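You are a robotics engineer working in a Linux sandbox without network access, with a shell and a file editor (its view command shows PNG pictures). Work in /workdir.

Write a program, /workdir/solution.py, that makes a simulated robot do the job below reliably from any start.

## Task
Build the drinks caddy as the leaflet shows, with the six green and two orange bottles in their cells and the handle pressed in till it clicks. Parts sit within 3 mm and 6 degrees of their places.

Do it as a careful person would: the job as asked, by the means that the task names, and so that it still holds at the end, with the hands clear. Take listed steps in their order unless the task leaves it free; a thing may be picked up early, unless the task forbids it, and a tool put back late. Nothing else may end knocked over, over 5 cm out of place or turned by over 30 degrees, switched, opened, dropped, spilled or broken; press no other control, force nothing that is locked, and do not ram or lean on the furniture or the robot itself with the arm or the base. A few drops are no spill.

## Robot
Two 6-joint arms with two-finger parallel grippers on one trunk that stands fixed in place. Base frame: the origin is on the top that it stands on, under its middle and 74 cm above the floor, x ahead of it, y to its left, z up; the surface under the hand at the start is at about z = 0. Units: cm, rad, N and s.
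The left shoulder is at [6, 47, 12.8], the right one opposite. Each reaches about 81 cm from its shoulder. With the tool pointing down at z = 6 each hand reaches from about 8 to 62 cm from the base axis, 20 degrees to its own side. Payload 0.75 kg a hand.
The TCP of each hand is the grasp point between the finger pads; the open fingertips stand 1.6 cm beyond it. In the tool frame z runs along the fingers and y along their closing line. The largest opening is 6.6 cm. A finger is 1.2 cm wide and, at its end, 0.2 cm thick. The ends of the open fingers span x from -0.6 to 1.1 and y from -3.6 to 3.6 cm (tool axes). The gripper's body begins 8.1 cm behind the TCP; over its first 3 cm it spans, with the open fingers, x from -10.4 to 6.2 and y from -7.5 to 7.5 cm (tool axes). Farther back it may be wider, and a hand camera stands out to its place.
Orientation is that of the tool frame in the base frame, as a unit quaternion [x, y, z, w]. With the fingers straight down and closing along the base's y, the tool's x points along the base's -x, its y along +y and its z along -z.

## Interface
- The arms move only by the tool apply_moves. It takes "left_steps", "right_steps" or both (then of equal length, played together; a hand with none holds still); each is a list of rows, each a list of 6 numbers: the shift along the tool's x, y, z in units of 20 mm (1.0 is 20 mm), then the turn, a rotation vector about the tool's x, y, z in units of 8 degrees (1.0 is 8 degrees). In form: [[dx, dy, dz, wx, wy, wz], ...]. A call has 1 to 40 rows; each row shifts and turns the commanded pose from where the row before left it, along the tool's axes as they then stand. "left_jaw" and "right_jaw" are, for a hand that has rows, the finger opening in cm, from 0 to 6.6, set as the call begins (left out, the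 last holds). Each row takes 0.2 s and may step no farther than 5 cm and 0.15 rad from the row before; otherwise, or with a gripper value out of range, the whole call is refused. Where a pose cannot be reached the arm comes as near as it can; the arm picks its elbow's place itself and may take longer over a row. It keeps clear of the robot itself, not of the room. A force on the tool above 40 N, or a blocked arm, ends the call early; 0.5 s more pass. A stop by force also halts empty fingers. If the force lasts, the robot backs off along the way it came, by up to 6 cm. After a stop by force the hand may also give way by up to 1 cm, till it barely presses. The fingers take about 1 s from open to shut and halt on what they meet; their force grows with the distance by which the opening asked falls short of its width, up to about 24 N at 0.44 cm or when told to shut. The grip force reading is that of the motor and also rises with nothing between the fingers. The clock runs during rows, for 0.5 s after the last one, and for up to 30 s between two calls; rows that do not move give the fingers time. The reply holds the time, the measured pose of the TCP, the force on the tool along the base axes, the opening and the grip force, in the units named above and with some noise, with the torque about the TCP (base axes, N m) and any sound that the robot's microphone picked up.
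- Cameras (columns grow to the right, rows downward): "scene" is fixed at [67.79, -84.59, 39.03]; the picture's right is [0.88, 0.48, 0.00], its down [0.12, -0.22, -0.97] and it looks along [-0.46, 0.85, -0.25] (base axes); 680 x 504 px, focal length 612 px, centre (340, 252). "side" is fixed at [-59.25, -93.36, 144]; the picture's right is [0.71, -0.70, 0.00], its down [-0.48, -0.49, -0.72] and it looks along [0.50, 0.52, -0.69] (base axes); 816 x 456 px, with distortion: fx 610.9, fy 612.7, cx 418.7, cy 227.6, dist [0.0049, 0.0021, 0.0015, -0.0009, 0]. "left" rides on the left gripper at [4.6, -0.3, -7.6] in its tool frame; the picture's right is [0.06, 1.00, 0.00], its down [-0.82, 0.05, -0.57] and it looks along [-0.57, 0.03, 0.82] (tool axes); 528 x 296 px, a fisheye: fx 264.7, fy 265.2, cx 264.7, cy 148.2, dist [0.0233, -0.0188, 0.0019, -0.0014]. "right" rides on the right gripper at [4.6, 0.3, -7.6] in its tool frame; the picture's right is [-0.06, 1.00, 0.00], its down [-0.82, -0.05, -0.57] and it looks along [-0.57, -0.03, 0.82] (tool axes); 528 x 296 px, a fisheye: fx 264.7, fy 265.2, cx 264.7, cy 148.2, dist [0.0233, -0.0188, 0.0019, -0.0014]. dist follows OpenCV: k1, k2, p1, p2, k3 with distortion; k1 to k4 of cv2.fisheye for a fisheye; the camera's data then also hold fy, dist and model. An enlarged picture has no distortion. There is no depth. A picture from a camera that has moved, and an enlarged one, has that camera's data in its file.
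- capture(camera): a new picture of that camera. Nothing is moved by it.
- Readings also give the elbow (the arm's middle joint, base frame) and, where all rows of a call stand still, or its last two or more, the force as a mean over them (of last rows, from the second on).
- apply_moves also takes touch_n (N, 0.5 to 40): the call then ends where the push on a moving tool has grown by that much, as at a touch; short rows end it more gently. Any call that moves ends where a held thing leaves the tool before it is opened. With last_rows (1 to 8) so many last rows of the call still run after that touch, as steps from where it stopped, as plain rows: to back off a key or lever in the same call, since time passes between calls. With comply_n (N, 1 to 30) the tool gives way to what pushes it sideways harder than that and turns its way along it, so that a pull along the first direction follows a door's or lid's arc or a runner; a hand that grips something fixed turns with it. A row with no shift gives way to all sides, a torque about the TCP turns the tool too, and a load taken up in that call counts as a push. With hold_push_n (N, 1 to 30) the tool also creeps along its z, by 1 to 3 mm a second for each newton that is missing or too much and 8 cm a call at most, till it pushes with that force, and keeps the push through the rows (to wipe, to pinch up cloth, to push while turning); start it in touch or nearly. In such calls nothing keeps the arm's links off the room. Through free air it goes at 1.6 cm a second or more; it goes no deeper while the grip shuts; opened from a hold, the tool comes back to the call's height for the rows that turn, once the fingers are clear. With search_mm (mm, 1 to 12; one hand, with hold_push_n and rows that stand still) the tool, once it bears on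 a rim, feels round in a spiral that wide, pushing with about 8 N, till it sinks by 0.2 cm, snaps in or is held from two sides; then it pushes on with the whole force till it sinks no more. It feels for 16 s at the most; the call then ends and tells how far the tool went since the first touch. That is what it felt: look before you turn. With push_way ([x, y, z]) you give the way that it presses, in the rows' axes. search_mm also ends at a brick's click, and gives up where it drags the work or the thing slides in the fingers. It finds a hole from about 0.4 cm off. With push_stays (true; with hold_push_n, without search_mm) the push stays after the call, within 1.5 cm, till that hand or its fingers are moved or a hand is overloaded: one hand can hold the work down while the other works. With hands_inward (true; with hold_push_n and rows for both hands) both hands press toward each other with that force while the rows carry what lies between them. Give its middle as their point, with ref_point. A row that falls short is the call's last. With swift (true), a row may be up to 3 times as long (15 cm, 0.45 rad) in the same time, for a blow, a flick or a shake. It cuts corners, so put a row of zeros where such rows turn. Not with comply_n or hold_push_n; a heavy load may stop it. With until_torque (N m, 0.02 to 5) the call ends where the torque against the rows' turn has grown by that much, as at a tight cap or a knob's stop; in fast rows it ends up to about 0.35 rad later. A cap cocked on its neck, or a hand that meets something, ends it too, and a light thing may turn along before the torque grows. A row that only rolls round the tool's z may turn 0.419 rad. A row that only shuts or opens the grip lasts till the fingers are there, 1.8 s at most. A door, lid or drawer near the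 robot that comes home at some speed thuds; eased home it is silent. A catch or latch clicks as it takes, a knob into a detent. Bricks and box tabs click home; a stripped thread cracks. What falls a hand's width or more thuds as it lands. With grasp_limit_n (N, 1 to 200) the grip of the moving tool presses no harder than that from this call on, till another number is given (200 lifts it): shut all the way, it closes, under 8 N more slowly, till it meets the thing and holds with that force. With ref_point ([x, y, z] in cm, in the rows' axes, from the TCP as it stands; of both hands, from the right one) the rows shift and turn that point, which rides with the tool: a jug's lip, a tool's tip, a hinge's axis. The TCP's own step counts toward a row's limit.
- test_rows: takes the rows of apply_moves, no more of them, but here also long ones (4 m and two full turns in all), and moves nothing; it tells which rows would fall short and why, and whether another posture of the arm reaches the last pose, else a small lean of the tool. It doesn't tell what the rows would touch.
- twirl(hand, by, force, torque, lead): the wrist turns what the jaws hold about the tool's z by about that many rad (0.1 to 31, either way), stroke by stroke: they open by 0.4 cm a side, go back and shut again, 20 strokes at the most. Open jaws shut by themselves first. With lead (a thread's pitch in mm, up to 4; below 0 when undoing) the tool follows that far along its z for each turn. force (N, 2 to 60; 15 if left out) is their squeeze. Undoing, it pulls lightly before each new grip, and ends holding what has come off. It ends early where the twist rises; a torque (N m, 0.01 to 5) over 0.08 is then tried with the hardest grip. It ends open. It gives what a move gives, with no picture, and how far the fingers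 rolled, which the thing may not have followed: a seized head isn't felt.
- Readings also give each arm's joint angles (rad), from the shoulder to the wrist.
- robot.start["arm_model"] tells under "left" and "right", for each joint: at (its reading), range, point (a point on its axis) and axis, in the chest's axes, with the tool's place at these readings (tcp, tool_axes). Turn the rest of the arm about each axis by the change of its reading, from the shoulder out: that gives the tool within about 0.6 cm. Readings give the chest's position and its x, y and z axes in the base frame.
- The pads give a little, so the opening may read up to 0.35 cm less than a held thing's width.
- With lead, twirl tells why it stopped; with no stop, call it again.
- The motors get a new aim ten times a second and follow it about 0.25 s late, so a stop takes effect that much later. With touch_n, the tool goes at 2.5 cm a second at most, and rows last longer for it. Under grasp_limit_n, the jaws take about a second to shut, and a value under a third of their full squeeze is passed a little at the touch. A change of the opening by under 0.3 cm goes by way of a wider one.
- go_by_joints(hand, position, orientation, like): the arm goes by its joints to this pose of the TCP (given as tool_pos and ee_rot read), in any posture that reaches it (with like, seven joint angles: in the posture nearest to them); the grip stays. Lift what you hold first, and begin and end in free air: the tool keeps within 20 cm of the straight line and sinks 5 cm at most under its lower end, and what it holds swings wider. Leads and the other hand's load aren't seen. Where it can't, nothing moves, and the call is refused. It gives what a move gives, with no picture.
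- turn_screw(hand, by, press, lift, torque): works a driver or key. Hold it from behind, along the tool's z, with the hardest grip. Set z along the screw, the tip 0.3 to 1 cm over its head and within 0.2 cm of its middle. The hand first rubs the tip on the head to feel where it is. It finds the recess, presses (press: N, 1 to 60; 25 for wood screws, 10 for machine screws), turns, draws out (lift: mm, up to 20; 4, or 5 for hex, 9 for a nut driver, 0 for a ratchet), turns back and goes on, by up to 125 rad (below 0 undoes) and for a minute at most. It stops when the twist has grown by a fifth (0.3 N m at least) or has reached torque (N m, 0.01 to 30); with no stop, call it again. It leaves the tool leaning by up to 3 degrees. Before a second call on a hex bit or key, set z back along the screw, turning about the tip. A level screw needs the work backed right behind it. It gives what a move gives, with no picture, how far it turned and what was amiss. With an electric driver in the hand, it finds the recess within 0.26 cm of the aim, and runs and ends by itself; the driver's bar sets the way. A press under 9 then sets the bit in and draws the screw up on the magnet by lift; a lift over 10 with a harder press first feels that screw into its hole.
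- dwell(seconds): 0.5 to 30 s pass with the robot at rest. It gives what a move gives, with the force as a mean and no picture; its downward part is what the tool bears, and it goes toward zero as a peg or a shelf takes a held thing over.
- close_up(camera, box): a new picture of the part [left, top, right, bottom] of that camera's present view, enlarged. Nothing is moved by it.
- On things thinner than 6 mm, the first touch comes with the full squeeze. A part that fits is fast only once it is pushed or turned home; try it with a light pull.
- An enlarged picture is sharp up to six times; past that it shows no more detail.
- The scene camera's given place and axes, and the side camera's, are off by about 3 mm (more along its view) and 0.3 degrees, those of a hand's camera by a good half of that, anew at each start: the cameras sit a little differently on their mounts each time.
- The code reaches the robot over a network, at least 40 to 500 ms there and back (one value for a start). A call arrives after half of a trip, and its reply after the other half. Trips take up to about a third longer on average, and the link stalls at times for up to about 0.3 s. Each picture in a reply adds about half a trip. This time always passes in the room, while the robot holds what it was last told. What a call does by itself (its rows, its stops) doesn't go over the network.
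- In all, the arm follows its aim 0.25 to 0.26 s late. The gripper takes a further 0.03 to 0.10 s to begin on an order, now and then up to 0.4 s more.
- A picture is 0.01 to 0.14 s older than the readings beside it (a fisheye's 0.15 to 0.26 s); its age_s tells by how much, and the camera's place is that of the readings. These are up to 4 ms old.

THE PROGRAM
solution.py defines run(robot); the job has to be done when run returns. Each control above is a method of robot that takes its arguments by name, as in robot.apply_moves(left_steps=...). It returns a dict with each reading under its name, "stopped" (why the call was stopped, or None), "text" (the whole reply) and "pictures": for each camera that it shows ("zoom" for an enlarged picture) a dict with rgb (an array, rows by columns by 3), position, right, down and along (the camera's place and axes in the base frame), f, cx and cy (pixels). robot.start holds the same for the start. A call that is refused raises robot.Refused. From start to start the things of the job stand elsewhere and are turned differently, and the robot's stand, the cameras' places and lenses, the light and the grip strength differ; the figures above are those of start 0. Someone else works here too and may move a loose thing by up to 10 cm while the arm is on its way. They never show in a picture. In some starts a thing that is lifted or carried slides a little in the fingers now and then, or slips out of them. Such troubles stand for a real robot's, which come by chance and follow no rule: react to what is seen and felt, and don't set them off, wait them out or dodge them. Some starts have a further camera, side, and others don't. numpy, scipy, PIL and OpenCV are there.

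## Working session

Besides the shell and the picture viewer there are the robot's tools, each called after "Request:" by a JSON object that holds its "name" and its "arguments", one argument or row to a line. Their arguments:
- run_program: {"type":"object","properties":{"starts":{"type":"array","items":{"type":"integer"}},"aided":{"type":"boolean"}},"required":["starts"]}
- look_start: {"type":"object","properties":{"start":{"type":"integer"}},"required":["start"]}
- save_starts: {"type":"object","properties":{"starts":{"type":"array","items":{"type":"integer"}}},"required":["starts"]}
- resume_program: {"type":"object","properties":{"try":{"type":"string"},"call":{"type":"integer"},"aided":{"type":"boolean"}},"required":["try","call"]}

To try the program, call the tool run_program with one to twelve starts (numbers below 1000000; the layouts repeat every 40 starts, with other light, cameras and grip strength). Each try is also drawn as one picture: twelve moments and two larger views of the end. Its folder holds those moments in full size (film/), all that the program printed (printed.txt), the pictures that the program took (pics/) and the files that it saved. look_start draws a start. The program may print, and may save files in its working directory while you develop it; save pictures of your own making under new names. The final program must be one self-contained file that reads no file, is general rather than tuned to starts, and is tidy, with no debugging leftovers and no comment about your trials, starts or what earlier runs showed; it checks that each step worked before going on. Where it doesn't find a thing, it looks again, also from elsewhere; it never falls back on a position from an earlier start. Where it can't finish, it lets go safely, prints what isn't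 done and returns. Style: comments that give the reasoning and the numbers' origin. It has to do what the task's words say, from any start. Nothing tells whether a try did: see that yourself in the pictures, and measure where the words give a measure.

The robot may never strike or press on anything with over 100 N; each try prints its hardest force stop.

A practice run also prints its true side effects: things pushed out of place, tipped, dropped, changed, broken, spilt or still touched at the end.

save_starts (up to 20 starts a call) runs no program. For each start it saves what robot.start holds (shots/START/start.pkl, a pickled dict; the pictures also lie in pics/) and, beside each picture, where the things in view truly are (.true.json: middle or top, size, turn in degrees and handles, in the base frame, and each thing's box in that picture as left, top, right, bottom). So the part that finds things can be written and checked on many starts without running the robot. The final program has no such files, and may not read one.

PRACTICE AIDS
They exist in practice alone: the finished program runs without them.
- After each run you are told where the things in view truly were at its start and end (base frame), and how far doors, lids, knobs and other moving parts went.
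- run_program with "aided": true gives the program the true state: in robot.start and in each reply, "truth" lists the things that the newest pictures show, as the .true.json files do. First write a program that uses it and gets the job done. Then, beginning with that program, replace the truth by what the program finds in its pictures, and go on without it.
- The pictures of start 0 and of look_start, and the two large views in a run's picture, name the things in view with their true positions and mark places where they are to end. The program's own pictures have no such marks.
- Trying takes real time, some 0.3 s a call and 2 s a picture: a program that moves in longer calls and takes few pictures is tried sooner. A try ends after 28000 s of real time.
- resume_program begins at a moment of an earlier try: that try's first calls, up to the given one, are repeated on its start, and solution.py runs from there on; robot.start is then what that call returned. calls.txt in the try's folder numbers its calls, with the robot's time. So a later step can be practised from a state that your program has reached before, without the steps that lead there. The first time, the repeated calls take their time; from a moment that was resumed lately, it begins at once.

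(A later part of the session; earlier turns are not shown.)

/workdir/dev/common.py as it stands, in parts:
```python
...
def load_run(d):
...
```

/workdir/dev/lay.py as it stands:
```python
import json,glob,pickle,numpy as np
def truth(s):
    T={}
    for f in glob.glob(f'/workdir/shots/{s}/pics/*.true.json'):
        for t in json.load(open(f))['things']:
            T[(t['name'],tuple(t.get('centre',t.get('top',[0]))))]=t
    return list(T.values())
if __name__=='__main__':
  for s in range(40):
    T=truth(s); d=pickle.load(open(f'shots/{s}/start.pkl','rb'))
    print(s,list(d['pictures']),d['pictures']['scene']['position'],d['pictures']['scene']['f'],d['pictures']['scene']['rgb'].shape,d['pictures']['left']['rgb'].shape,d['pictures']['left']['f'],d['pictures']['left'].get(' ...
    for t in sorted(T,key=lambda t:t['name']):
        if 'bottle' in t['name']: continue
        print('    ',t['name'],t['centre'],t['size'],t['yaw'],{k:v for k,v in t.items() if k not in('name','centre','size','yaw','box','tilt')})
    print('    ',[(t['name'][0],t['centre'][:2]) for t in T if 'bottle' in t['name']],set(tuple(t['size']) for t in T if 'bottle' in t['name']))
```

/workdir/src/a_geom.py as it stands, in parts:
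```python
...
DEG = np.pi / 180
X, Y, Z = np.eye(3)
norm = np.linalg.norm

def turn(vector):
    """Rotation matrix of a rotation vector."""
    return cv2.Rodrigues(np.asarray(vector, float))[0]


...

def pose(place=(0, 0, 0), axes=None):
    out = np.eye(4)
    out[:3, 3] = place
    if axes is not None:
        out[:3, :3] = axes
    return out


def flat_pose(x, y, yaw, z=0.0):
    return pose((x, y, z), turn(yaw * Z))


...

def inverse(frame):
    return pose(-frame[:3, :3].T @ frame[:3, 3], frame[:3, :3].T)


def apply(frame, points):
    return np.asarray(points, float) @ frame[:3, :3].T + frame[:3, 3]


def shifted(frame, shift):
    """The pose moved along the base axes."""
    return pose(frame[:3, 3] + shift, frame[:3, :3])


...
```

```bash
cd /workdir && ls runs/007_start13/pics runs/007_start2/pics view; cat dev/mont.py; cat dev/cal4.py | head -80
```

```text
runs/007_start13/pics:
000_left.json
000_left.png
000_right.json
000_right.png
000_scene.json
000_scene.png
000_side.json
000_side.png
006_zoom.json
006_zoom.png
007_zoom.json
007_zoom.png
008_zoom.json
008_zoom.png
009_scene.json
009_scene.png
010_zoom.json
010_zoom.png
011_zoom.json
011_zoom.png
012_zoom.json
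012_zoom.png
013_side.json
013_side.png
015_left.json
015_left.png
016_zoom.json
016_zoom.png
019_left.json
019_left.png
020_zoom.json
020_zoom.png
022_left.json
022_left.png
023_zoom.json
023_zoom.png
026_left.json
026_left.png
027_zoom.json
027_zoom.png
029_left.json
029_left.png
030_zoom.json
030_zoom.png
034_zoom.json
034_zoom.png
036_zoom.json
036_zoom.png
039_zoom.json
039_zoom.png
041_zoom.json
041_zoom.png
044_zoom.json
044_zoom.png

runs/007_start2/pics:
000_left.json
000_left.png
000_right.json
000_right.png
000_scene.json
000_scene.png
000_side.json
000_side.png
006_zoom.json
006_zoom.png
007_zoom.json
007_zoom.png
008_zoom.json
008_zoom.png
009_scene.json
009_scene.png
010_zoom.json
010_zoom.png
011_zoom.json
011_zoom.png
012_zoom.json
012_zoom.png
013_side.json
013_side.png
015_left.json
015_left.png
016_zoom.json
016_zoom.png
019_left.json
019_left.png
020_zoom.json
020_zoom.png
022_left.json
022_left.png
023_zoom.json
023_zoom.png
025_left.json
025_left.png
026_zoom.json
026_zoom.png
029_left.json
029_left.png
030_zoom.json
030_zoom.png
034_zoom.json
034_zoom.png
036_zoom.json
036_zoom.png
038_zoom.json
038_zoom.png
041_zoom.json
041_zoom.png
043_zoom.json
043_zoom.png

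view:
a.png
b.png
c.png
cal_006_start0.png
cal_006_start10.png
cal_006_start9.png
d.png
layouts0.png
layouts1.png
scenes0.png
scenes1.png
import cv2,numpy as np,sys,os
def mont(files,out,cols,w=None,rot=False):
    ims=[cv2.imread(f) if isinstance(f,str) else f for f in files]
    if rot: ims=[np.ascontiguousarray(i[::-1,::-1]) for i in ims]
    if w: ims=[cv2.resize(i,(w,int(i.shape[0]*w/i.shape[1])),interpolation=cv2.INTER_AREA if w<i.shape[1] else cv2.INTER_CUBIC) for i in ims]
    H=max(i.shape[0] for i in ims);W=max(i.shape[1] for i in ims)
    rows=(len(ims)+cols-1)//cols
    hs=[max(i.shape[0] for i in ims[r*cols:r*cols+cols]) for r in range(rows)]
    o=np.zeros((sum(hs),W*cols,3),np.uint8)
    for k,i in enumerate(ims):
        y=sum(hs[:k//cols]);x=k%cols*W
        o[y:y+i.shape[0],x:x+i.shape[1]]=i
        if isinstance(files[k],str): cv2.putText(o,os.path.basename(files[k])[:-4],(x+3,y+12),0,0.4,(0,255,255),1)
    cv2.imwrite(out,o)
if __name__=='__main__':
    mont(sys.argv[4:],sys.argv[1],int(sys.argv[2]),int(sys.argv[3]) or None)
from cal3 import *
B=['mount','base','off','root']
fit(B,True)
for n in D[0][1][0][0]:
    if n not in B: fit(B+[n])
fit(B+['grav'],True)
```

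View /workdir/start0/pics/000_scene.png

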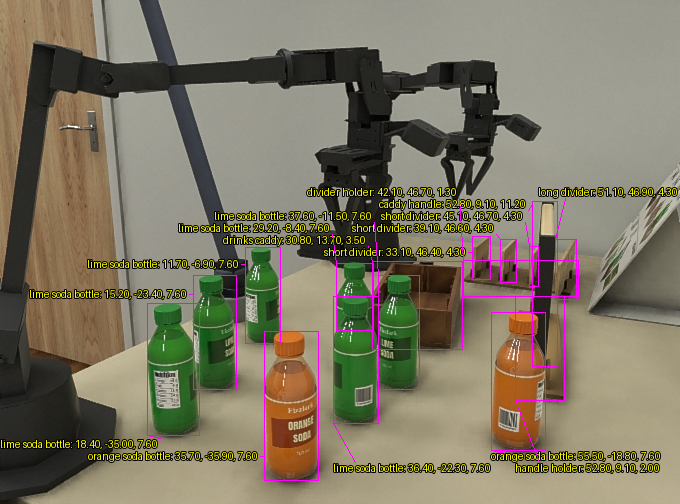

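```bash
cd /workdir && python3 dev/mont.py view/a.png 3 0 runs/007_start13/pics/0{16,20,23,27,30}_zoom.png runs/007_start2/pics/0{16,20,26,30}_zoom.png
```

```text
(no output)
```

View /workdir/view/a.png

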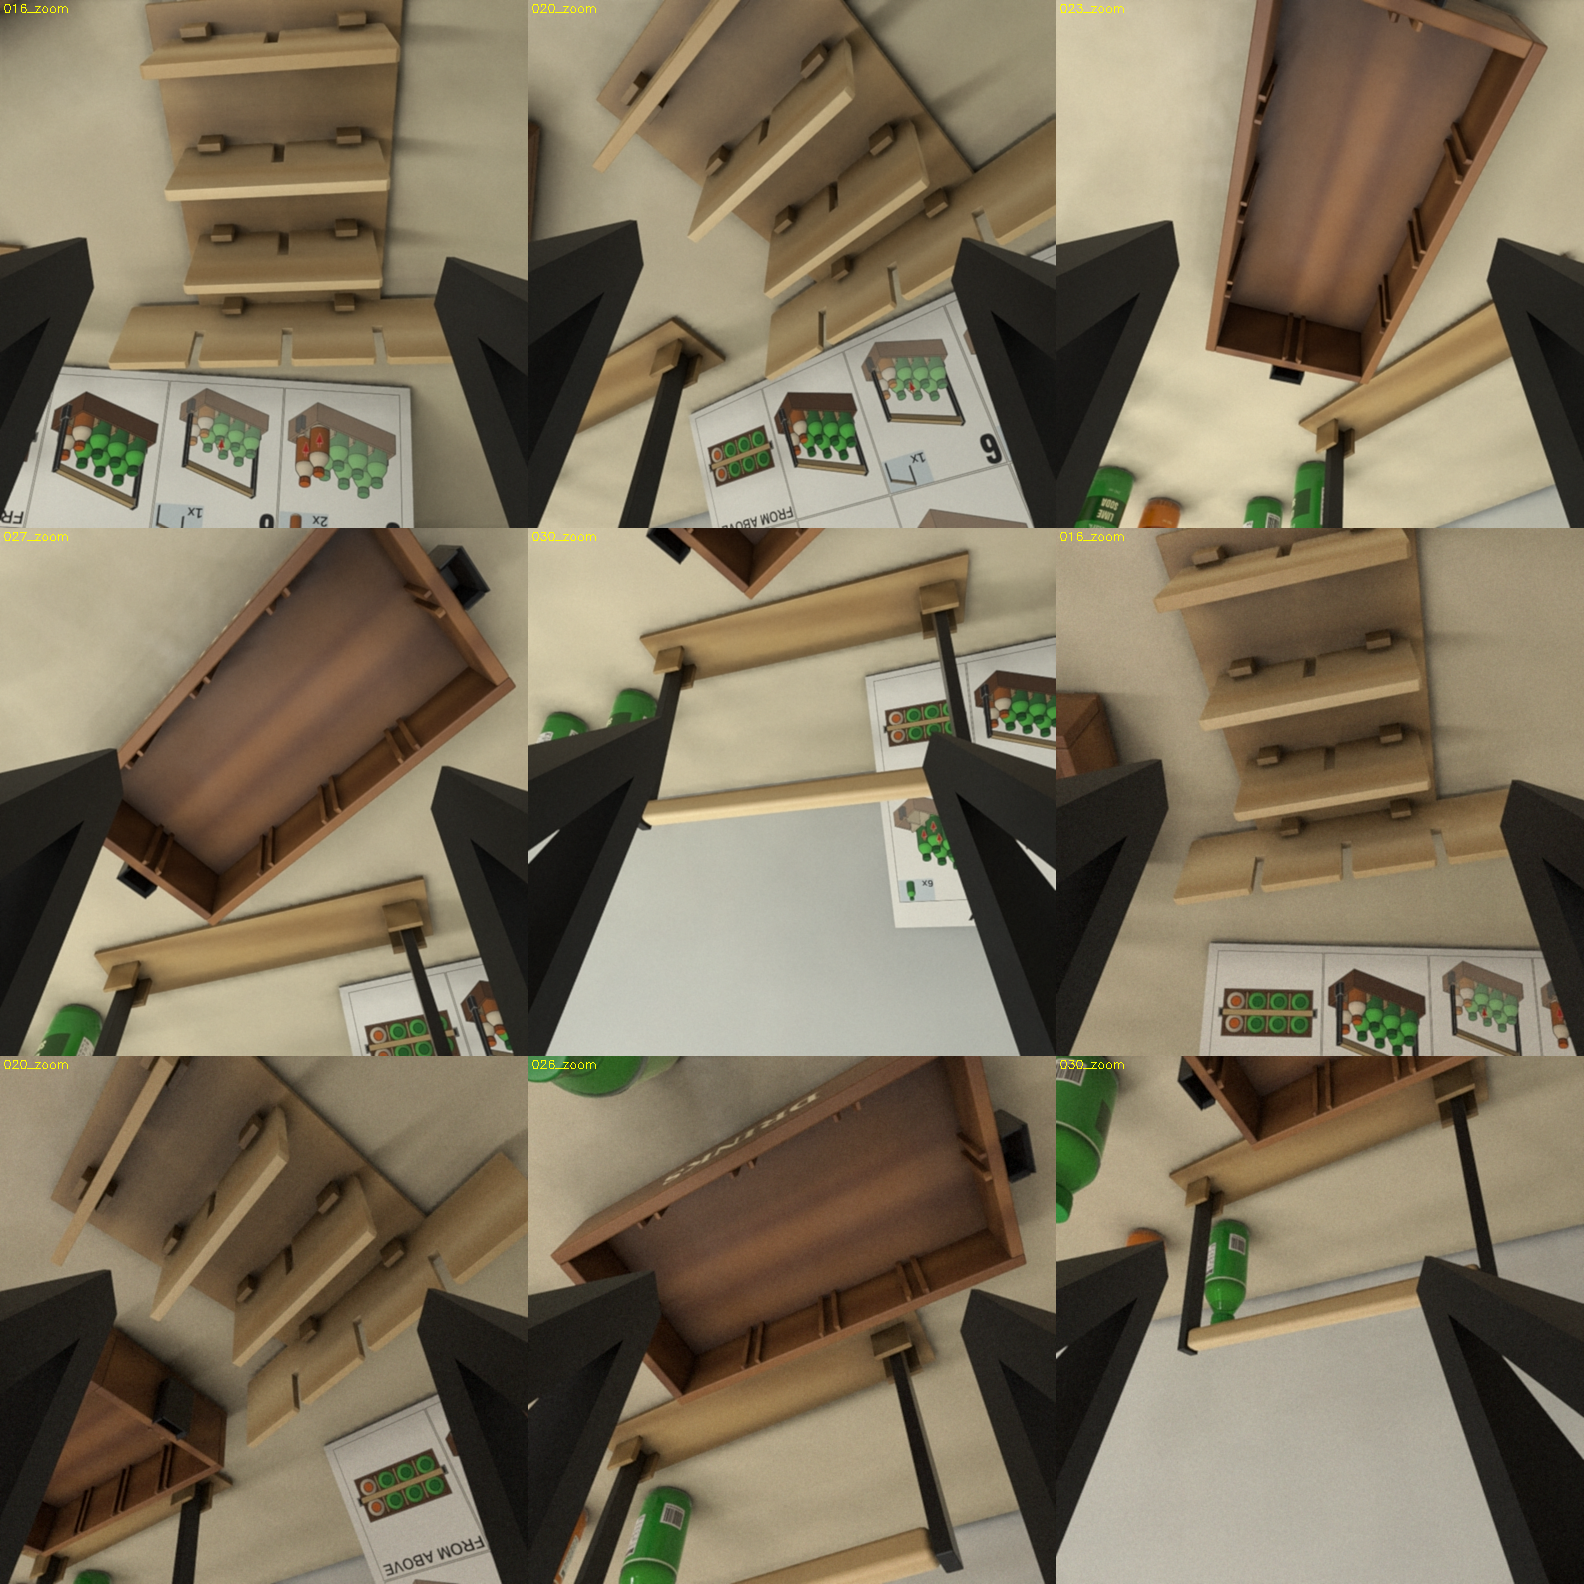

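```bash
cd /workdir && cat runs/007_start13/pics/015_left.json | tr -d ' \n'; echo; cat runs/007_start13/pics/016_zoom.json | tr -d ' \n'; echo; cat runs/007_start13/pics/009_scene.json | tr -d ' \n'; echo; cat runs/007_start13/pics/006_zoom.json | tr -d ' \n'; echo;  python3 -c "
import sys;sys.path.insert(0,'dev')
from common import *
L=load_run('runs/007_start13')
for n,a,r in L[14:17]: print(n,{k:v for k,v in a.items() if 'steps' not in k},{k:v for k,v in r.items() if k not in('truth',)})
print(L[0][2]['arm_model']['left'])
"; python3 dev/mont.py view/a.png 2 0 runs/007_start13/pics/013_side.png runs/007_start2/pics/013_side.png runs/007_start13/pics/009_scene.png runs/007_start2/pics/009_scene.png
```

```text
{"position":[21.94,47.9,35.25],"right":[-0.0621,0.9978,-0.0245],"down":[0.7539,0.063,0.654],"along":[0.654,0.0221,-0.7562],"f":264.7,"cx":264.7,"cy":148.2,"fy":265.2,"dist":[0.0233,-0.0188,0.0019,-0.0014],"model":"fisheye","age_s":0.25}
{"position":[21.94,47.9,35.25],"right":[-0.0621,0.9978,-0.0245],"down":[0.754,0.063,0.6539],"along":[0.6539,0.0221,-0.7562],"f":534.2,"cx":265.6,"cy":363.0,"age_s":0.249}
{"position":[48.74,-79.94,54.78],"right":[0.9644,0.2645,0.0],"down":[0.1275,-0.4651,-0.876],"along":[-0.2317,0.8448,-0.4823],"f":651.8,"cx":340.0,"cy":252.0,"age_s":0.121}
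{"position":[48.74,-79.94,54.78],"right":[0.9644,0.2645,0.0],"down":[0.1275,-0.4651,-0.876],"along":[-0.2317,0.8448,-0.4823],"f":2363.3,"cx":262.0,"cy":348.1,"age_s":0.112}
capture {'camera': 'left'} {'stopped': None, 'text': 'taken', 'taken': '', 'pictures': {'left': {'position': array([21.94, 47.9 , 35.25]), 'right': array([-0.06,  1.  , -0.02]), 'down': array([0.75, 0.06, 0.65]), 'along': array([ 0.65,  0.02, -0.76]), 'f': 264.7, 'cx': 264.7, 'cy': 148.2, 'fy': 265.2, 'dist': array([ 0.02, -0.02,  0.  , -0.  ]), 'model': 'fisheye', 'age_s': 0.25, 'file': 'runs/007_start13/pics/015_left.png'}}}
close_up {'camera': 'left', 'box': [154, 0, 374, 220]} {'stopped': None, 'text': '2.02 times; it has an f, cx and cy of its own', '2.02 times; it has an f, cx and cy of its own': '', 'pictures': {'zoom': {'position': array([21.94, 47.9 , 35.25]), 'right': array([-0.06,  1.  , -0.02]), 'down': array([0.75, 0.06, 0.65]), 'along': array([ 0.65,  0.02, -0.76]), 'f': 534.2, 'cx': 265.6, 'cy': 363.0, 'age_s': 0.249, 'file': 'runs/007_start13/pics/016_zoom.png'}}}
apply_moves {} {'stopped': None, 'text': "t: 14.8\nleft_tool_pos: [29.54, 53.81, 23.85]\nleft_ee_rot: [0.34, 0.935, -0.033, 0.091]\nleft_ft_force: [0.5, -1.3, 2.0]\nleft_mean force: [0.89, -0.32, 2.32]\nleft_torque: [0.03, 0.11, 0.03]\nleft_width: 6.6\nleft_finger_force: 0.0\nleft_joint angles: [-0.424, -0.44, 0.0, 1.977, 0.173, 1.52, -1.124]\nleft_elbow: [-0.7, 43.99, 42.5]\nright_tool_pos: [23.65, -54.95, 32.45]\nright_ee_rot: [0.174, 0.985, 0.011, -0.003]\nright_ft_force: [-2.0, 1.8, -2.8]\nright_mean force: [-1.55, 1.28, -2.93]\nright_torque: [-0.03, -0.03, -0.07]\nright_width: 6.6\nright_finger_force: 0.0\nright_joint angles: [-0.442, -0.482, 0.0, 1.703, 0.021, 1.932, -0.087]\nright_elbow: [-1.8, -43.31, 42.2]\nleft joints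 allow a turn about the tool's z of: [1.92, -4.189]\nchest position: [0.01, 0.0, 12.8]\nchest axes: [[1.0, 0.0, 0.0], [0.0, 1.0, 0.0], [0.0, 0.0, 1.0]]", 't': 14.8, 'left_tool_pos': [29.54, 53.81, 23.85], 'left_ee_rot': [0.34, 0.935, -0.033, 0.091], 'left_ft_force': [0.5, -1.3, 2.0], 'left_mean force': [0.89, -0.32, 2.32], 'left_torque': [0.03, 0.11, 0.03], 'left_width': 6.6, 'left_finger_force': 0.0, 'left_joint angles': [-0.424, -0.44, 0.0, 1.977, 0.173, 1.52, -1.124], 'left_elbow': [-0.7, 43.99, 42.5], 'right_tool_pos': [23.65, -54.95, 32.45], 'right_ee_rot': [0.174, 0.985, 0.011, -0.003], 'right_ft_force': [-2.0, 1.8, -2.8], 'right_mean force': [-1.55, 1.28, -2.93], 'right_torque': [-0.03, -0.03, -0.07], 'right_width': 6.6, 'right_finger_force': 0.0, 'right_joint angles': [-0.442, -0.482, 0.0, 1.703, 0.021, 1.932, -0.087], 'right_elbow': [-1.8, -43.31, 42.2], "left joints allow a turn about the tool's z of": [1.92, -4.189], 'chest position': [0.01, 0.0, 12.8], 'chest axes': [[1.0, 0.0, 0.0], [0.0, 1.0, 0.0], [0.0, 0.0, 1.0]], 'pictures': {}}
{'at': [0.69237, 0.06528, 0.0, 1.48911, -0.00035, 1.60832, 0.68818], 'range': [[-3.05433, 3.05433], [-1.81514, 1.22173], [0.0, 0.0], [0.03491, 3.10669], [-3.05433, 3.05433], [-1.8326, 2.19911], [-3.05433, 3.05433]], 'point': [[6.0, 47.0, -4.8], [6.0, 47.0, 0.0], [6.0, 47.0, 0.0], [12.08, 41.96, 29.55], [27.47, 29.19, 29.88], [35.17, 22.81, 30.04], [35.0, 22.95, 19.57]], 'axis': [[0.0, 0.0, -1.0], [0.6384, 0.7697, 0.0], [0.0, 0.0, 0.0], [0.6384, 0.7697, 0.0], [-0.7696, 0.6383, -0.0163], [0.6384, 0.7697, 0.0004], [0.0161, -0.0139, 0.9998]], 'slides': [False, False, False, False, False, False, False], 'tcp': [34.85, 23.08, 10.07], 'tool_axes': [[-0.9999, 0.0034, 0.0154], [0.0036, 0.9999, 0.0138], [-0.0153, 0.0139, -0.9998]]}
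```

View /workdir/view/a.png

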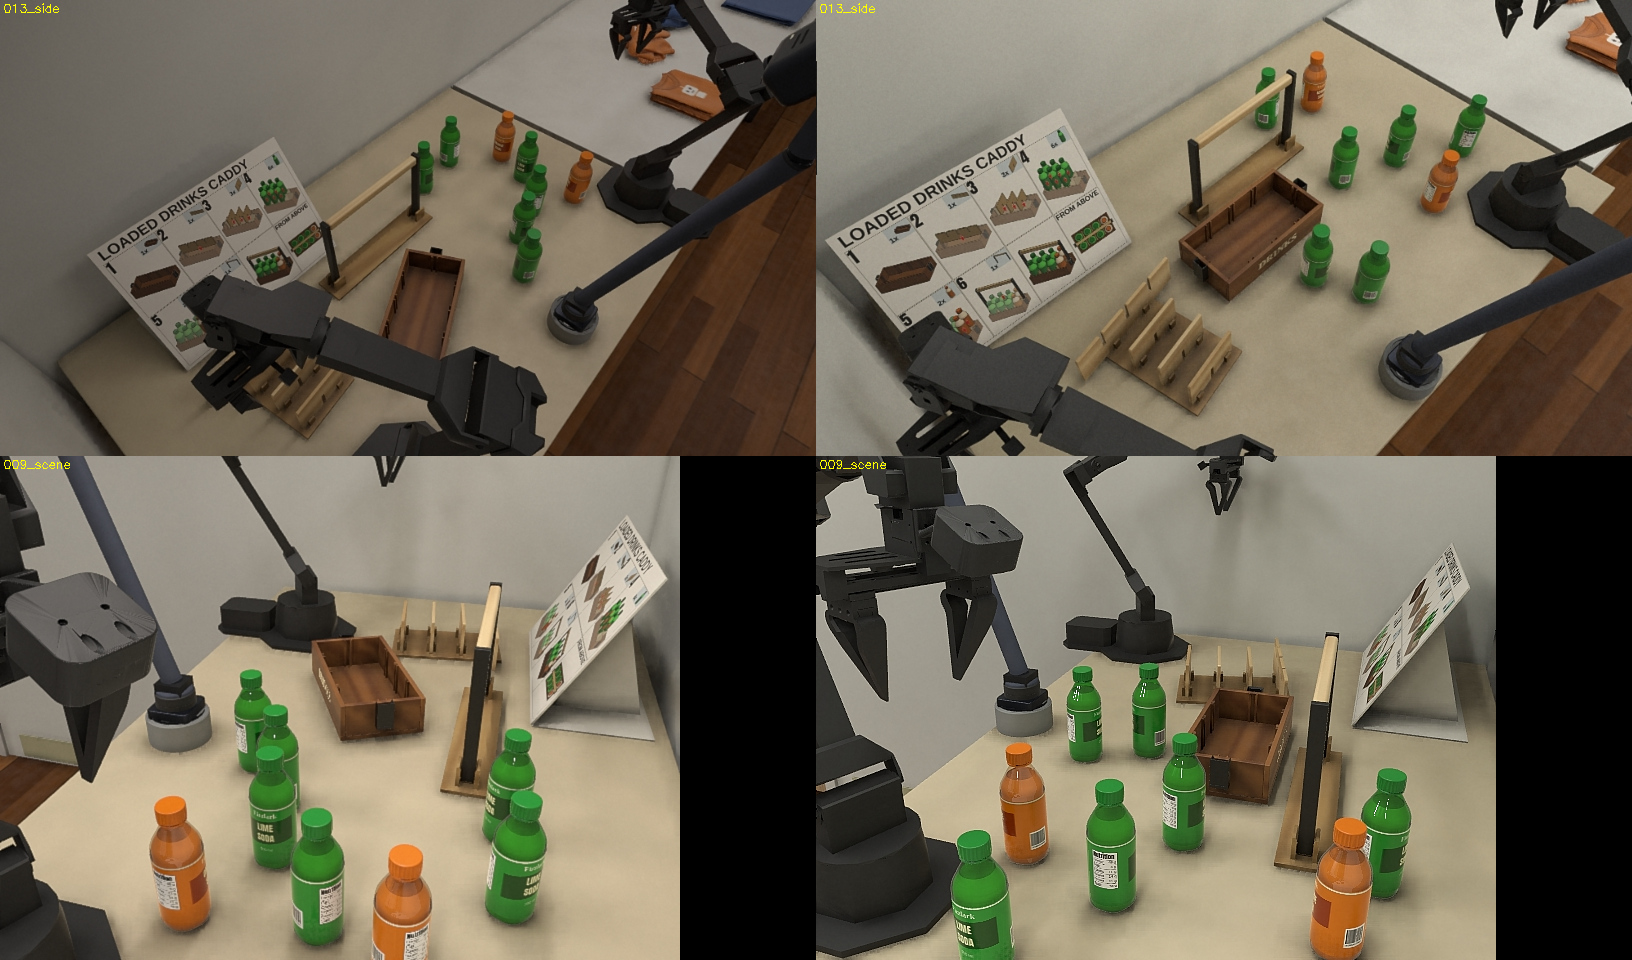

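```bash
cd /workdir && python3 - <<'E'
import re
s=open('src/a_geom.py').read()
s=s.replace('''    """Rotation matrix of a rotation vector."""
    return cv2.Rodrigues(np.asarray(vector, float))[0]
''','''    """Rotation matrix of a rotation vector, or of each of many."""
    return Rotation.from_rotvec(vector).as_matrix()


def turn_about(axis, angles):
    return turn(np.multiply.outer(angles, axis))
''')
s=s.replace('''def pose(place=(0, 0, 0), axes=None):
    out = np.eye(4)
    out[:3, 3] = place
    if axes is not None:
        out[:3, :3] = axes
    return out
''','''def pose(place=(0, 0, 0), axes=(X, Y, Z)):
    out = np.zeros(np.broadcast_shapes(np.shape(place)[:-1], np.shape(axes)[:-2]) + (4, 4))
    out[..., :3, :3], out[..., :3, 3], out[..., 3, 3] = axes, place, 1
    return out
''')
s=s.replace('''def inverse(frame):
    return pose(-frame[:3, :3].T @ frame[:3, 3], frame[:3, :3].T)


def apply(frame, points):
    return np.asarray(points, float) @ frame[:3, :3].T + frame[:3, 3]
''','''def apply(frame, points):
    """Points carried out of a frame, or out of each of many."""
    place = frame[:3, 3] if frame.ndim == 2 else frame[:, None, :3, 3]
    return np.asarray(points, float) @ np.swapaxes(frame[..., :3, :3], -1, -2) + place
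''')
s=s.replace("return pose(frame[:3, 3] + shift, frame[:3, :3])","return pose(frame[..., :3, 3] + shift, frame[..., :3, :3])")
s=s.replace("norm = np.linalg.norm","norm, inverse = np.linalg.norm, np.linalg.inv")
open('src/a_geom.py','w').write(s)
E
cat > src/d_arm.py <<'E'


# --------------------------------------------------------------------------
# The arms' kinematics and bulk
# --------------------------------------------------------------------------

class Kinematics:
    """A waist, a shoulder, an elbow and a ball wrist (roll, pitch, roll), taken from the arm model.

    Places count from the shoulder. Angles are those of the readings without the
    unused third one, with the left arm's mirrored joints counted like the right's.
    """

    USED = [0, 1, 3, 4, 5, 6]

    def __init__(self, model, chest):
        points = np.array(model["point"])[self.USED] + chest
        self.shoulder = points[1]
        self.upper, self.fore = norm(points[2] - points[1]), norm(points[4] - points[2])
        self.hand = norm(np.array(model["tcp"]) + chest - points[4])
        mirror = np.sign(model["axis"][0][2])
        self.signs = np.array([mirror, 1, 1, mirror, 1, mirror])
        at = self.angles(model["at"])
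        upper = turn(-at[0] * Z) @ (points[2] - points[1])
        self.crook = np.arctan2(upper[0], upper[2]) - at[1]     # the elbow sits ahead of the upper arm
        self.limits = np.array(model["range"])[self.USED]
        # The robot won't quite straighten its elbow, and the rolls of a straight wrist would spin.
        self.limits[2, 0], self.limits[4, 0] = self.crook + 0.2, 0.2

    def angles(self, reading):
        return np.array(reading)[self.USED] * self.signs

    def slack(self, angles):
        """How far the nearest joint limit is; below 0, the angles are out of reach."""
        return np.minimum(angles - self.limits[:, 0], self.limits[:, 1] - angles).min(-1)

    def solve(self, tool):
        """Joint angles for a tool pose, or for each of many."""
        wrist = tool[..., :3, 3] - self.hand * tool[..., :3, 2]
        span = norm(wrist, axis=-1)
        waist, line = np.arctan2(wrist[..., 1], wrist[..., 0]), np.arccos(wrist[..., 2] / span)
        gap = self.upper ** 2 - self.fore ** 2
        upper = line - np.arccos(np.clip((span ** 2 + gap) / (2 * self.upper * span), -1, 1))
        fore = line + np.arccos(np.clip((span ** 2 - gap) / (2 * self.fore * span), -1, 1))
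        bend = turn_about(Y, -fore) @ turn_about(Z, -waist) @ tool[..., :3, :3]
        return np.stack([waist, upper - self.crook, fore - upper + self.crook,
                         np.arctan2(bend[..., 1, 2], bend[..., 0, 2]), np.arccos(np.clip(bend[..., 2, 2], -1, 1)),
                         np.arctan2(bend[..., 2, 1], -bend[..., 2, 0])], axis=-1)

    def chain(self, angles):
        """The tool's pose, a point on each joint's axis, and the axes."""
        lengths = (0, self.upper, self.fore, 0, self.hand, 0)
        angles = angles + np.array([0, self.crook, -self.crook, 0, 0, 0])
        frame, place, points, axes = np.eye(3), np.zeros_like(angles[..., :3]), [], []
        for angle, axis, length in zip(angles.T, (Z, Y, Y, Z, Y, Z), lengths):
            frame = frame @ turn_about(axis, angle)
            points.append(place)
            axes.append(frame @ axis)
            place = place + length * frame[..., 2]
        return pose(place, frame), np.array(points), np.array(axes)

    def jacobian(self, angles):
        """The tool's twist, in its own axes, for each joint's turn."""
        tool, points, axes = self.chain(angles)
        return np.c_[np.cross(axes, tool[:3, 3] - points) @ tool[:3, :3], axes @ tool[:3, :3]].T


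# The gripper as balls (x, y, z, radius) in the tool frame, measured in pictures.
FINGER_BALLS = np.array([           # y counts from the finger's inner face
    (-0.1, 0.15, 1.3, 0.35), (0.45, 0.15, 1.3, 0.35), (-0.4, 0.35, 0.5, 0.5), (0.45, 0.35, 0.5, 0.5),
    (-0.6, 0.65, -0.6, 0.75), (0.45, 0.65, -0.6, 0.75), (-0.9, 1.0, -2.0, 1.1), (0.45, 1.0, -2.0, 1.1),
    (-1.2, 1.4, -3.7, 1.4), (0.6, 1.4, -3.7, 1.4), (-1.5, 1.6, -5.6, 1.7), (0.9, 1.6, -5.6, 1.7)])
HAND_BALLS = np.array(
    [(-0.5, y, -8.9, 2.3) for y in (-6, -3, 0, 3, 6)]                           # the fingers' rail
    + [(5.05, 0, -8.6, 1.7), (3.0, 0, -10.0, 1.8), (-1.7, 0, -12.0, 3.8),       # camera, its bracket, motor
       (-7.2, 0, -12.6, 2.9), (-10.0, 0, -12.0, 3.0),                           # second camera
       (0, 0, -16.3, 4.0), (0, 0, -20.0, 4.2)])                                 # wrist


def hand_balls(opening):
    finger = FINGER_BALLS + (0, opening / 2, 0, 0)
    return np.vstack([finger, finger * (1, -1, 1, 1), HAND_BALLS])
E
cat > dev/reach.py <<'E'
from common import *
from lay import truth
def grips_plate(xs,z,tilts):
    return [(x,t,f,pose((x,0,z),turn(t*DEG*Y)@turn(np.pi*Y)@turn(f*np.pi*Z))) for x in xs for t in tilts for f in(0,1)]
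tl=[0,10,-10,20,-20,30,-30,40,-40,50,-50]
for s in range(40):
    T=truth(s);d=pickle.load(open(f'shots/{s}/start.pkl','rb'))
    K={a:Kinematics(d['arm_model'][a],np.array(d['chest position'])) for a in('left','right')}
    P=lambda t,z=0:flat_pose(*t['centre'][:2],t['yaw']*DEG,z)
    g=lambda n:[t for t in T if n in t['name']]
    C=P(g('drinks')[0])
    def ok(a,F): k=K[a];return k.slack(k.solve(shifted(F,-k.shoulder)))>0.09
    def best(src,dst,G,up1,up2):
        out=''
        for a in K:
            r=[(abs(t),abs(x)) for x,t,f,Gp in G if ok(a,src@Gp) and ok(a,shifted(src@Gp,up1*Z)) and any(ok(a,dst@flat_pose(0,0,y)@Gp) and ok(a,shifted(dst@flat_pose(0,0,y)@Gp,up2*Z)) for y in(0,np.pi))]
            if r: out+=a[0].upper()+'%d/%d'%min(r)
        return out or '--'
    o=[best(P(g('long')[0],.8),C@flat_pose(0,0,0,.8),grips_plate((-3.2,3.2),6.3,tl),3,7)]
    sh=sorted(g('short'),key=lambda t:t['centre'][0])
    o+=[best(P(sh[0],.8),C@flat_pose(x,0,np.pi/2,.8),grips_plate((-4,-2,2,4),6.3,tl),3,8.5) for x in(-6.4,0,6.4)]
    H=P(g('caddy handle')[0],.8)
    o+=['H:'+best(H,C@flat_pose(0,0,0,2.5),grips_plate((0,),19.6,tl),4,6)]
    side=[(0,t,f,pose((0,0,19.6),turn(sg*np.pi/2*X)@turn(t*DEG*Y)@turn(np.pi*Y)@turn(f*np.pi*Z))) for sg in(-1,1) for t in tl for f in(0,1)]
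    o+=['Hs:'+best(H,C@flat_pose(0,0,0,2.5),side,4,6)]
    def tilt(a,p,z):
        k=K[a];az=np.arctan2(*(np.array(p[:2])-k.shoulder[:2])[::-1])
        for t in range(0,91,5):
            if all(ok(a,pose((p[0],p[1],zz),turn(az*Z)@turn((180-t)*DEG*Y))) for zz in z): return t
        return 99
    cells=apply(C,[(x,y,0) for x in(-9.6,-3.2,3.2,9.6) for y in(-3.2,3.2)])
    print(s,*o,'cells L',max(tilt('left',c,(15.3,23.5)) for c in cells),'any',max(min(tilt(a,c,(15.3,23.5)) for a in K) for c in cells),'R<=35:',sum(tilt('right',c,(15.3,23.5))<=35 for c in cells),
      'bottles',max(min(tilt(a,b['centre'],(14.5,17)) for a in K) for b in g('bottle')),'L<=35:',sum(tilt('left',b['centre'],(14.5,17))<=35 for b in g('bottle')))
E
python3 dev/reach.py
```

```text
0 L0/3 L0/2 L0/2 L0/2 H:L40/0 Hs:L0/0R10/0 cells L 5 any 5 R<=35: 3 bottles 10 L<=35: 3
1 L0/3 L0/2 L0/2 L0/2 H:L40/0R30/0 Hs:L0/0R0/0 cells L 20 any 5 R<=35: 7 bottles 0 L<=35: 2
2 L0/3 L0/2R50/4 L0/4R50/4 L40/2R50/4 H:R40/0 Hs:L20/0R0/0 cells L 45 any 15 R<=35: 7 bottles 15 L<=35: 2
3 L0/3 L0/2 L0/2 L0/2 H:-- Hs:L0/0R0/0 cells L 0 any 0 R<=35: 6 bottles 45 L<=35: 3
4 L0/3 L0/2 L0/2 L0/2 H:L50/0R50/0 Hs:L0/0R0/0 cells L 5 any 5 R<=35: 4 bottles 0 L<=35: 3
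5 L0/3 L0/2 L0/2 L20/2 H:-- Hs:L0/0R0/0 cells L 35 any 20 R<=35: 6 bottles 0 L<=35: 2
6 L0/3 L0/2 L0/2 L0/2 H:L30/0 Hs:L0/0R20/0 cells L 10 any 10 R<=35: 2 bottles 40 L<=35: 3
7 L0/3 L0/2 L0/2 L0/2 H:L40/0 Hs:L0/0R10/0 cells L 10 any 10 R<=35: 4 bottles 0 L<=35: 4
8 L0/3 L0/2 L0/2 L0/2 H:L40/0 Hs:L0/0R30/0 cells L 0 any 0 R<=35: 2 bottles 5 L<=35: 4
9 L0/3 L0/2 L0/2 L0/2 H:L40/0R30/0 Hs:L0/0R0/0 cells L 5 any 0 R<=35: 6 bottles 35 L<=35: 2
10 L0/3 L0/2 L0/2 L0/2 H:L50/0 Hs:L0/0R10/0 cells L 5 any 5 R<=35: 8 bottles 25 L<=35: 1
11 L0/3 L0/2 L0/2 L0/2 H:-- Hs:L10/0R0/0 cells L 0 any 0 R<=35: 4 bottles 50 L<=35: 3
12 L0/3 L0/2 L0/2 L0/2 H:L50/0 Hs:L0/0R0/0 cells L 5 any 5 R<=35: 8 bottles 40 L<=35: 0
13 L0/3 L0/2 L0/2 L0/2 H:L10/0 Hs:L0/0R20/0 cells L 0 any 0 R<=35: 1 bottles 10 L<=35: 2
14 L0/3 L0/2 L0/2 L0/2 H:L50/0 Hs:L0/0R20/0 cells L 10 any 10 R<=35: 2 bottles 60 L<=35: 4
15 L0/3 L0/2 L0/2 L0/2 H:-- Hs:L0/0R0/0 cells L 20 any 0 R<=35: 8 bottles 25 L<=35: 1
16 L0/3 L0/2 L0/2 L0/2 H:L20/0 Hs:L0/0 cells L 0 any 0 R<=35: 2 bottles 55 L<=35: 2
17 L0/3 L0/2 L0/2 L0/2 H:R50/0 Hs:L0/0R0/0 cells L 0 any 0 R<=35: 8 bottles 20 L<=35: 2
18 L0/3 L10/4 L0/2 L0/2 H:R50/0 Hs:L0/0R10/0 cells L 35 any 0 R<=35: 8 bottles 5 L<=35: 0
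19 L0/3 L0/2 L0/2 L0/2 H:L40/0 Hs:L0/0R40/0 cells L 0 any 0 R<=35: 1 bottles 15 L<=35: 2
20 L0/3 L0/2 L0/2 L0/2 H:L50/0 Hs:L0/0R30/0 cells L 0 any 0 R<=35: 2 bottles 15 L<=35: 2
21 L0/3 L0/2 L0/2 L0/2 H:L20/0 Hs:L0/0R40/0 cells L 0 any 0 R<=35: 4 bottles 20 L<=35: 2
22 L0/3 L50/2R50/2 L0/2R50/2 L0/2R50/2 H:R50/0 Hs:L40/0R0/0 cells L 35 any 5 R<=35: 8 bottles 0 L<=35: 1
23 L0/3 L0/2 L0/2 L0/2 H:L50/0 Hs:L0/0R10/0 cells L 20 any 15 R<=35: 5 bottles 20 L<=35: 3
24 L0/3 L0/2 L0/2 L20/4 H:R50/0 Hs:L0/0R0/0 cells L 40 any 15 R<=35: 7 bottles 50 L<=35: 2
25 L0/3 L0/2 L0/2 L20/4 H:L40/0 Hs:L0/0R0/0 cells L 35 any 5 R<=35: 8 bottles 20 L<=35: 2
26 L0/3 L0/2 L0/2 L0/2 H:L30/0 Hs:L0/0R10/0 cells L 0 any 0 R<=35: 6 bottles 35 L<=35: 2
27 L0/3 L0/2 L0/2 L0/2 H:L40/0 Hs:L0/0R0/0 cells L 10 any 5 R<=35: 8 bottles 30 L<=35: 0
28 L0/3 L0/2 L0/2 L0/2 H:-- Hs:L20/0R0/0 cells L 15 any 15 R<=35: 8 bottles 0 L<=35: 1
29 L0/3 L0/2 L0/2 L0/2 H:L10/0 Hs:L0/0R30/0 cells L 5 any 5 R<=35: 5 bottles 55 L<=35: 1
30 L0/3 L0/2 L0/2 L0/2 H:L30/0 Hs:L0/0R30/0 cells L 0 any 0 R<=35: 5 bottles 5 L<=35: 1
31 L0/3 L0/2 L0/2 L0/2 H:L40/0 Hs:L0/0R0/0 cells L 5 any 5 R<=35: 8 bottles 65 L<=35: 3
32 L0/3 L0/2 L0/2 L0/2 H:L40/0 Hs:L0/0R20/0 cells L 0 any 0 R<=35: 4 bottles 30 L<=35: 4
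33 L0/3 L0/2 L0/2 L0/2 H:R50/0 Hs:L0/0R0/0 cells L 20 any 5 R<=35: 7 bottles 50 L<=35: 0
34 L0/3 L0/2 L0/2 L0/2 H:L40/0 Hs:L0/0R50/0 cells L 0 any 0 R<=35: 4 bottles 50 L<=35: 2
35 L0/3 L0/2 L0/2 L0/2 H:L20/0 Hs:L0/0R20/0 cells L 0 any 0 R<=35: 2 bottles 50 L<=35: 3
36 L0/3 L0/2 L0/2 L0/2 H:L50/0 Hs:L0/0 cells L 0 any 0 R<=35: 3 bottles 20 L<=35: 2
37 L0/3 L0/2 L0/2 L0/2 H:L50/0 Hs:L0/0R0/0 cells L 15 any 10 R<=35: 8 bottles 60 L<=35: 1
38 L0/3 L0/2 L0/2 L0/2 H:-- Hs:L30/0R0/0 cells L 10 any 10 R<=35: 8 bottles 0 L<=35: 1
39 L0/3 L0/2 L0/2 L0/2 H:L50/0 Hs:L0/0R0/0 cells L 15 any 15 R<=35: 8 bottles 5 L<=35: 1
```

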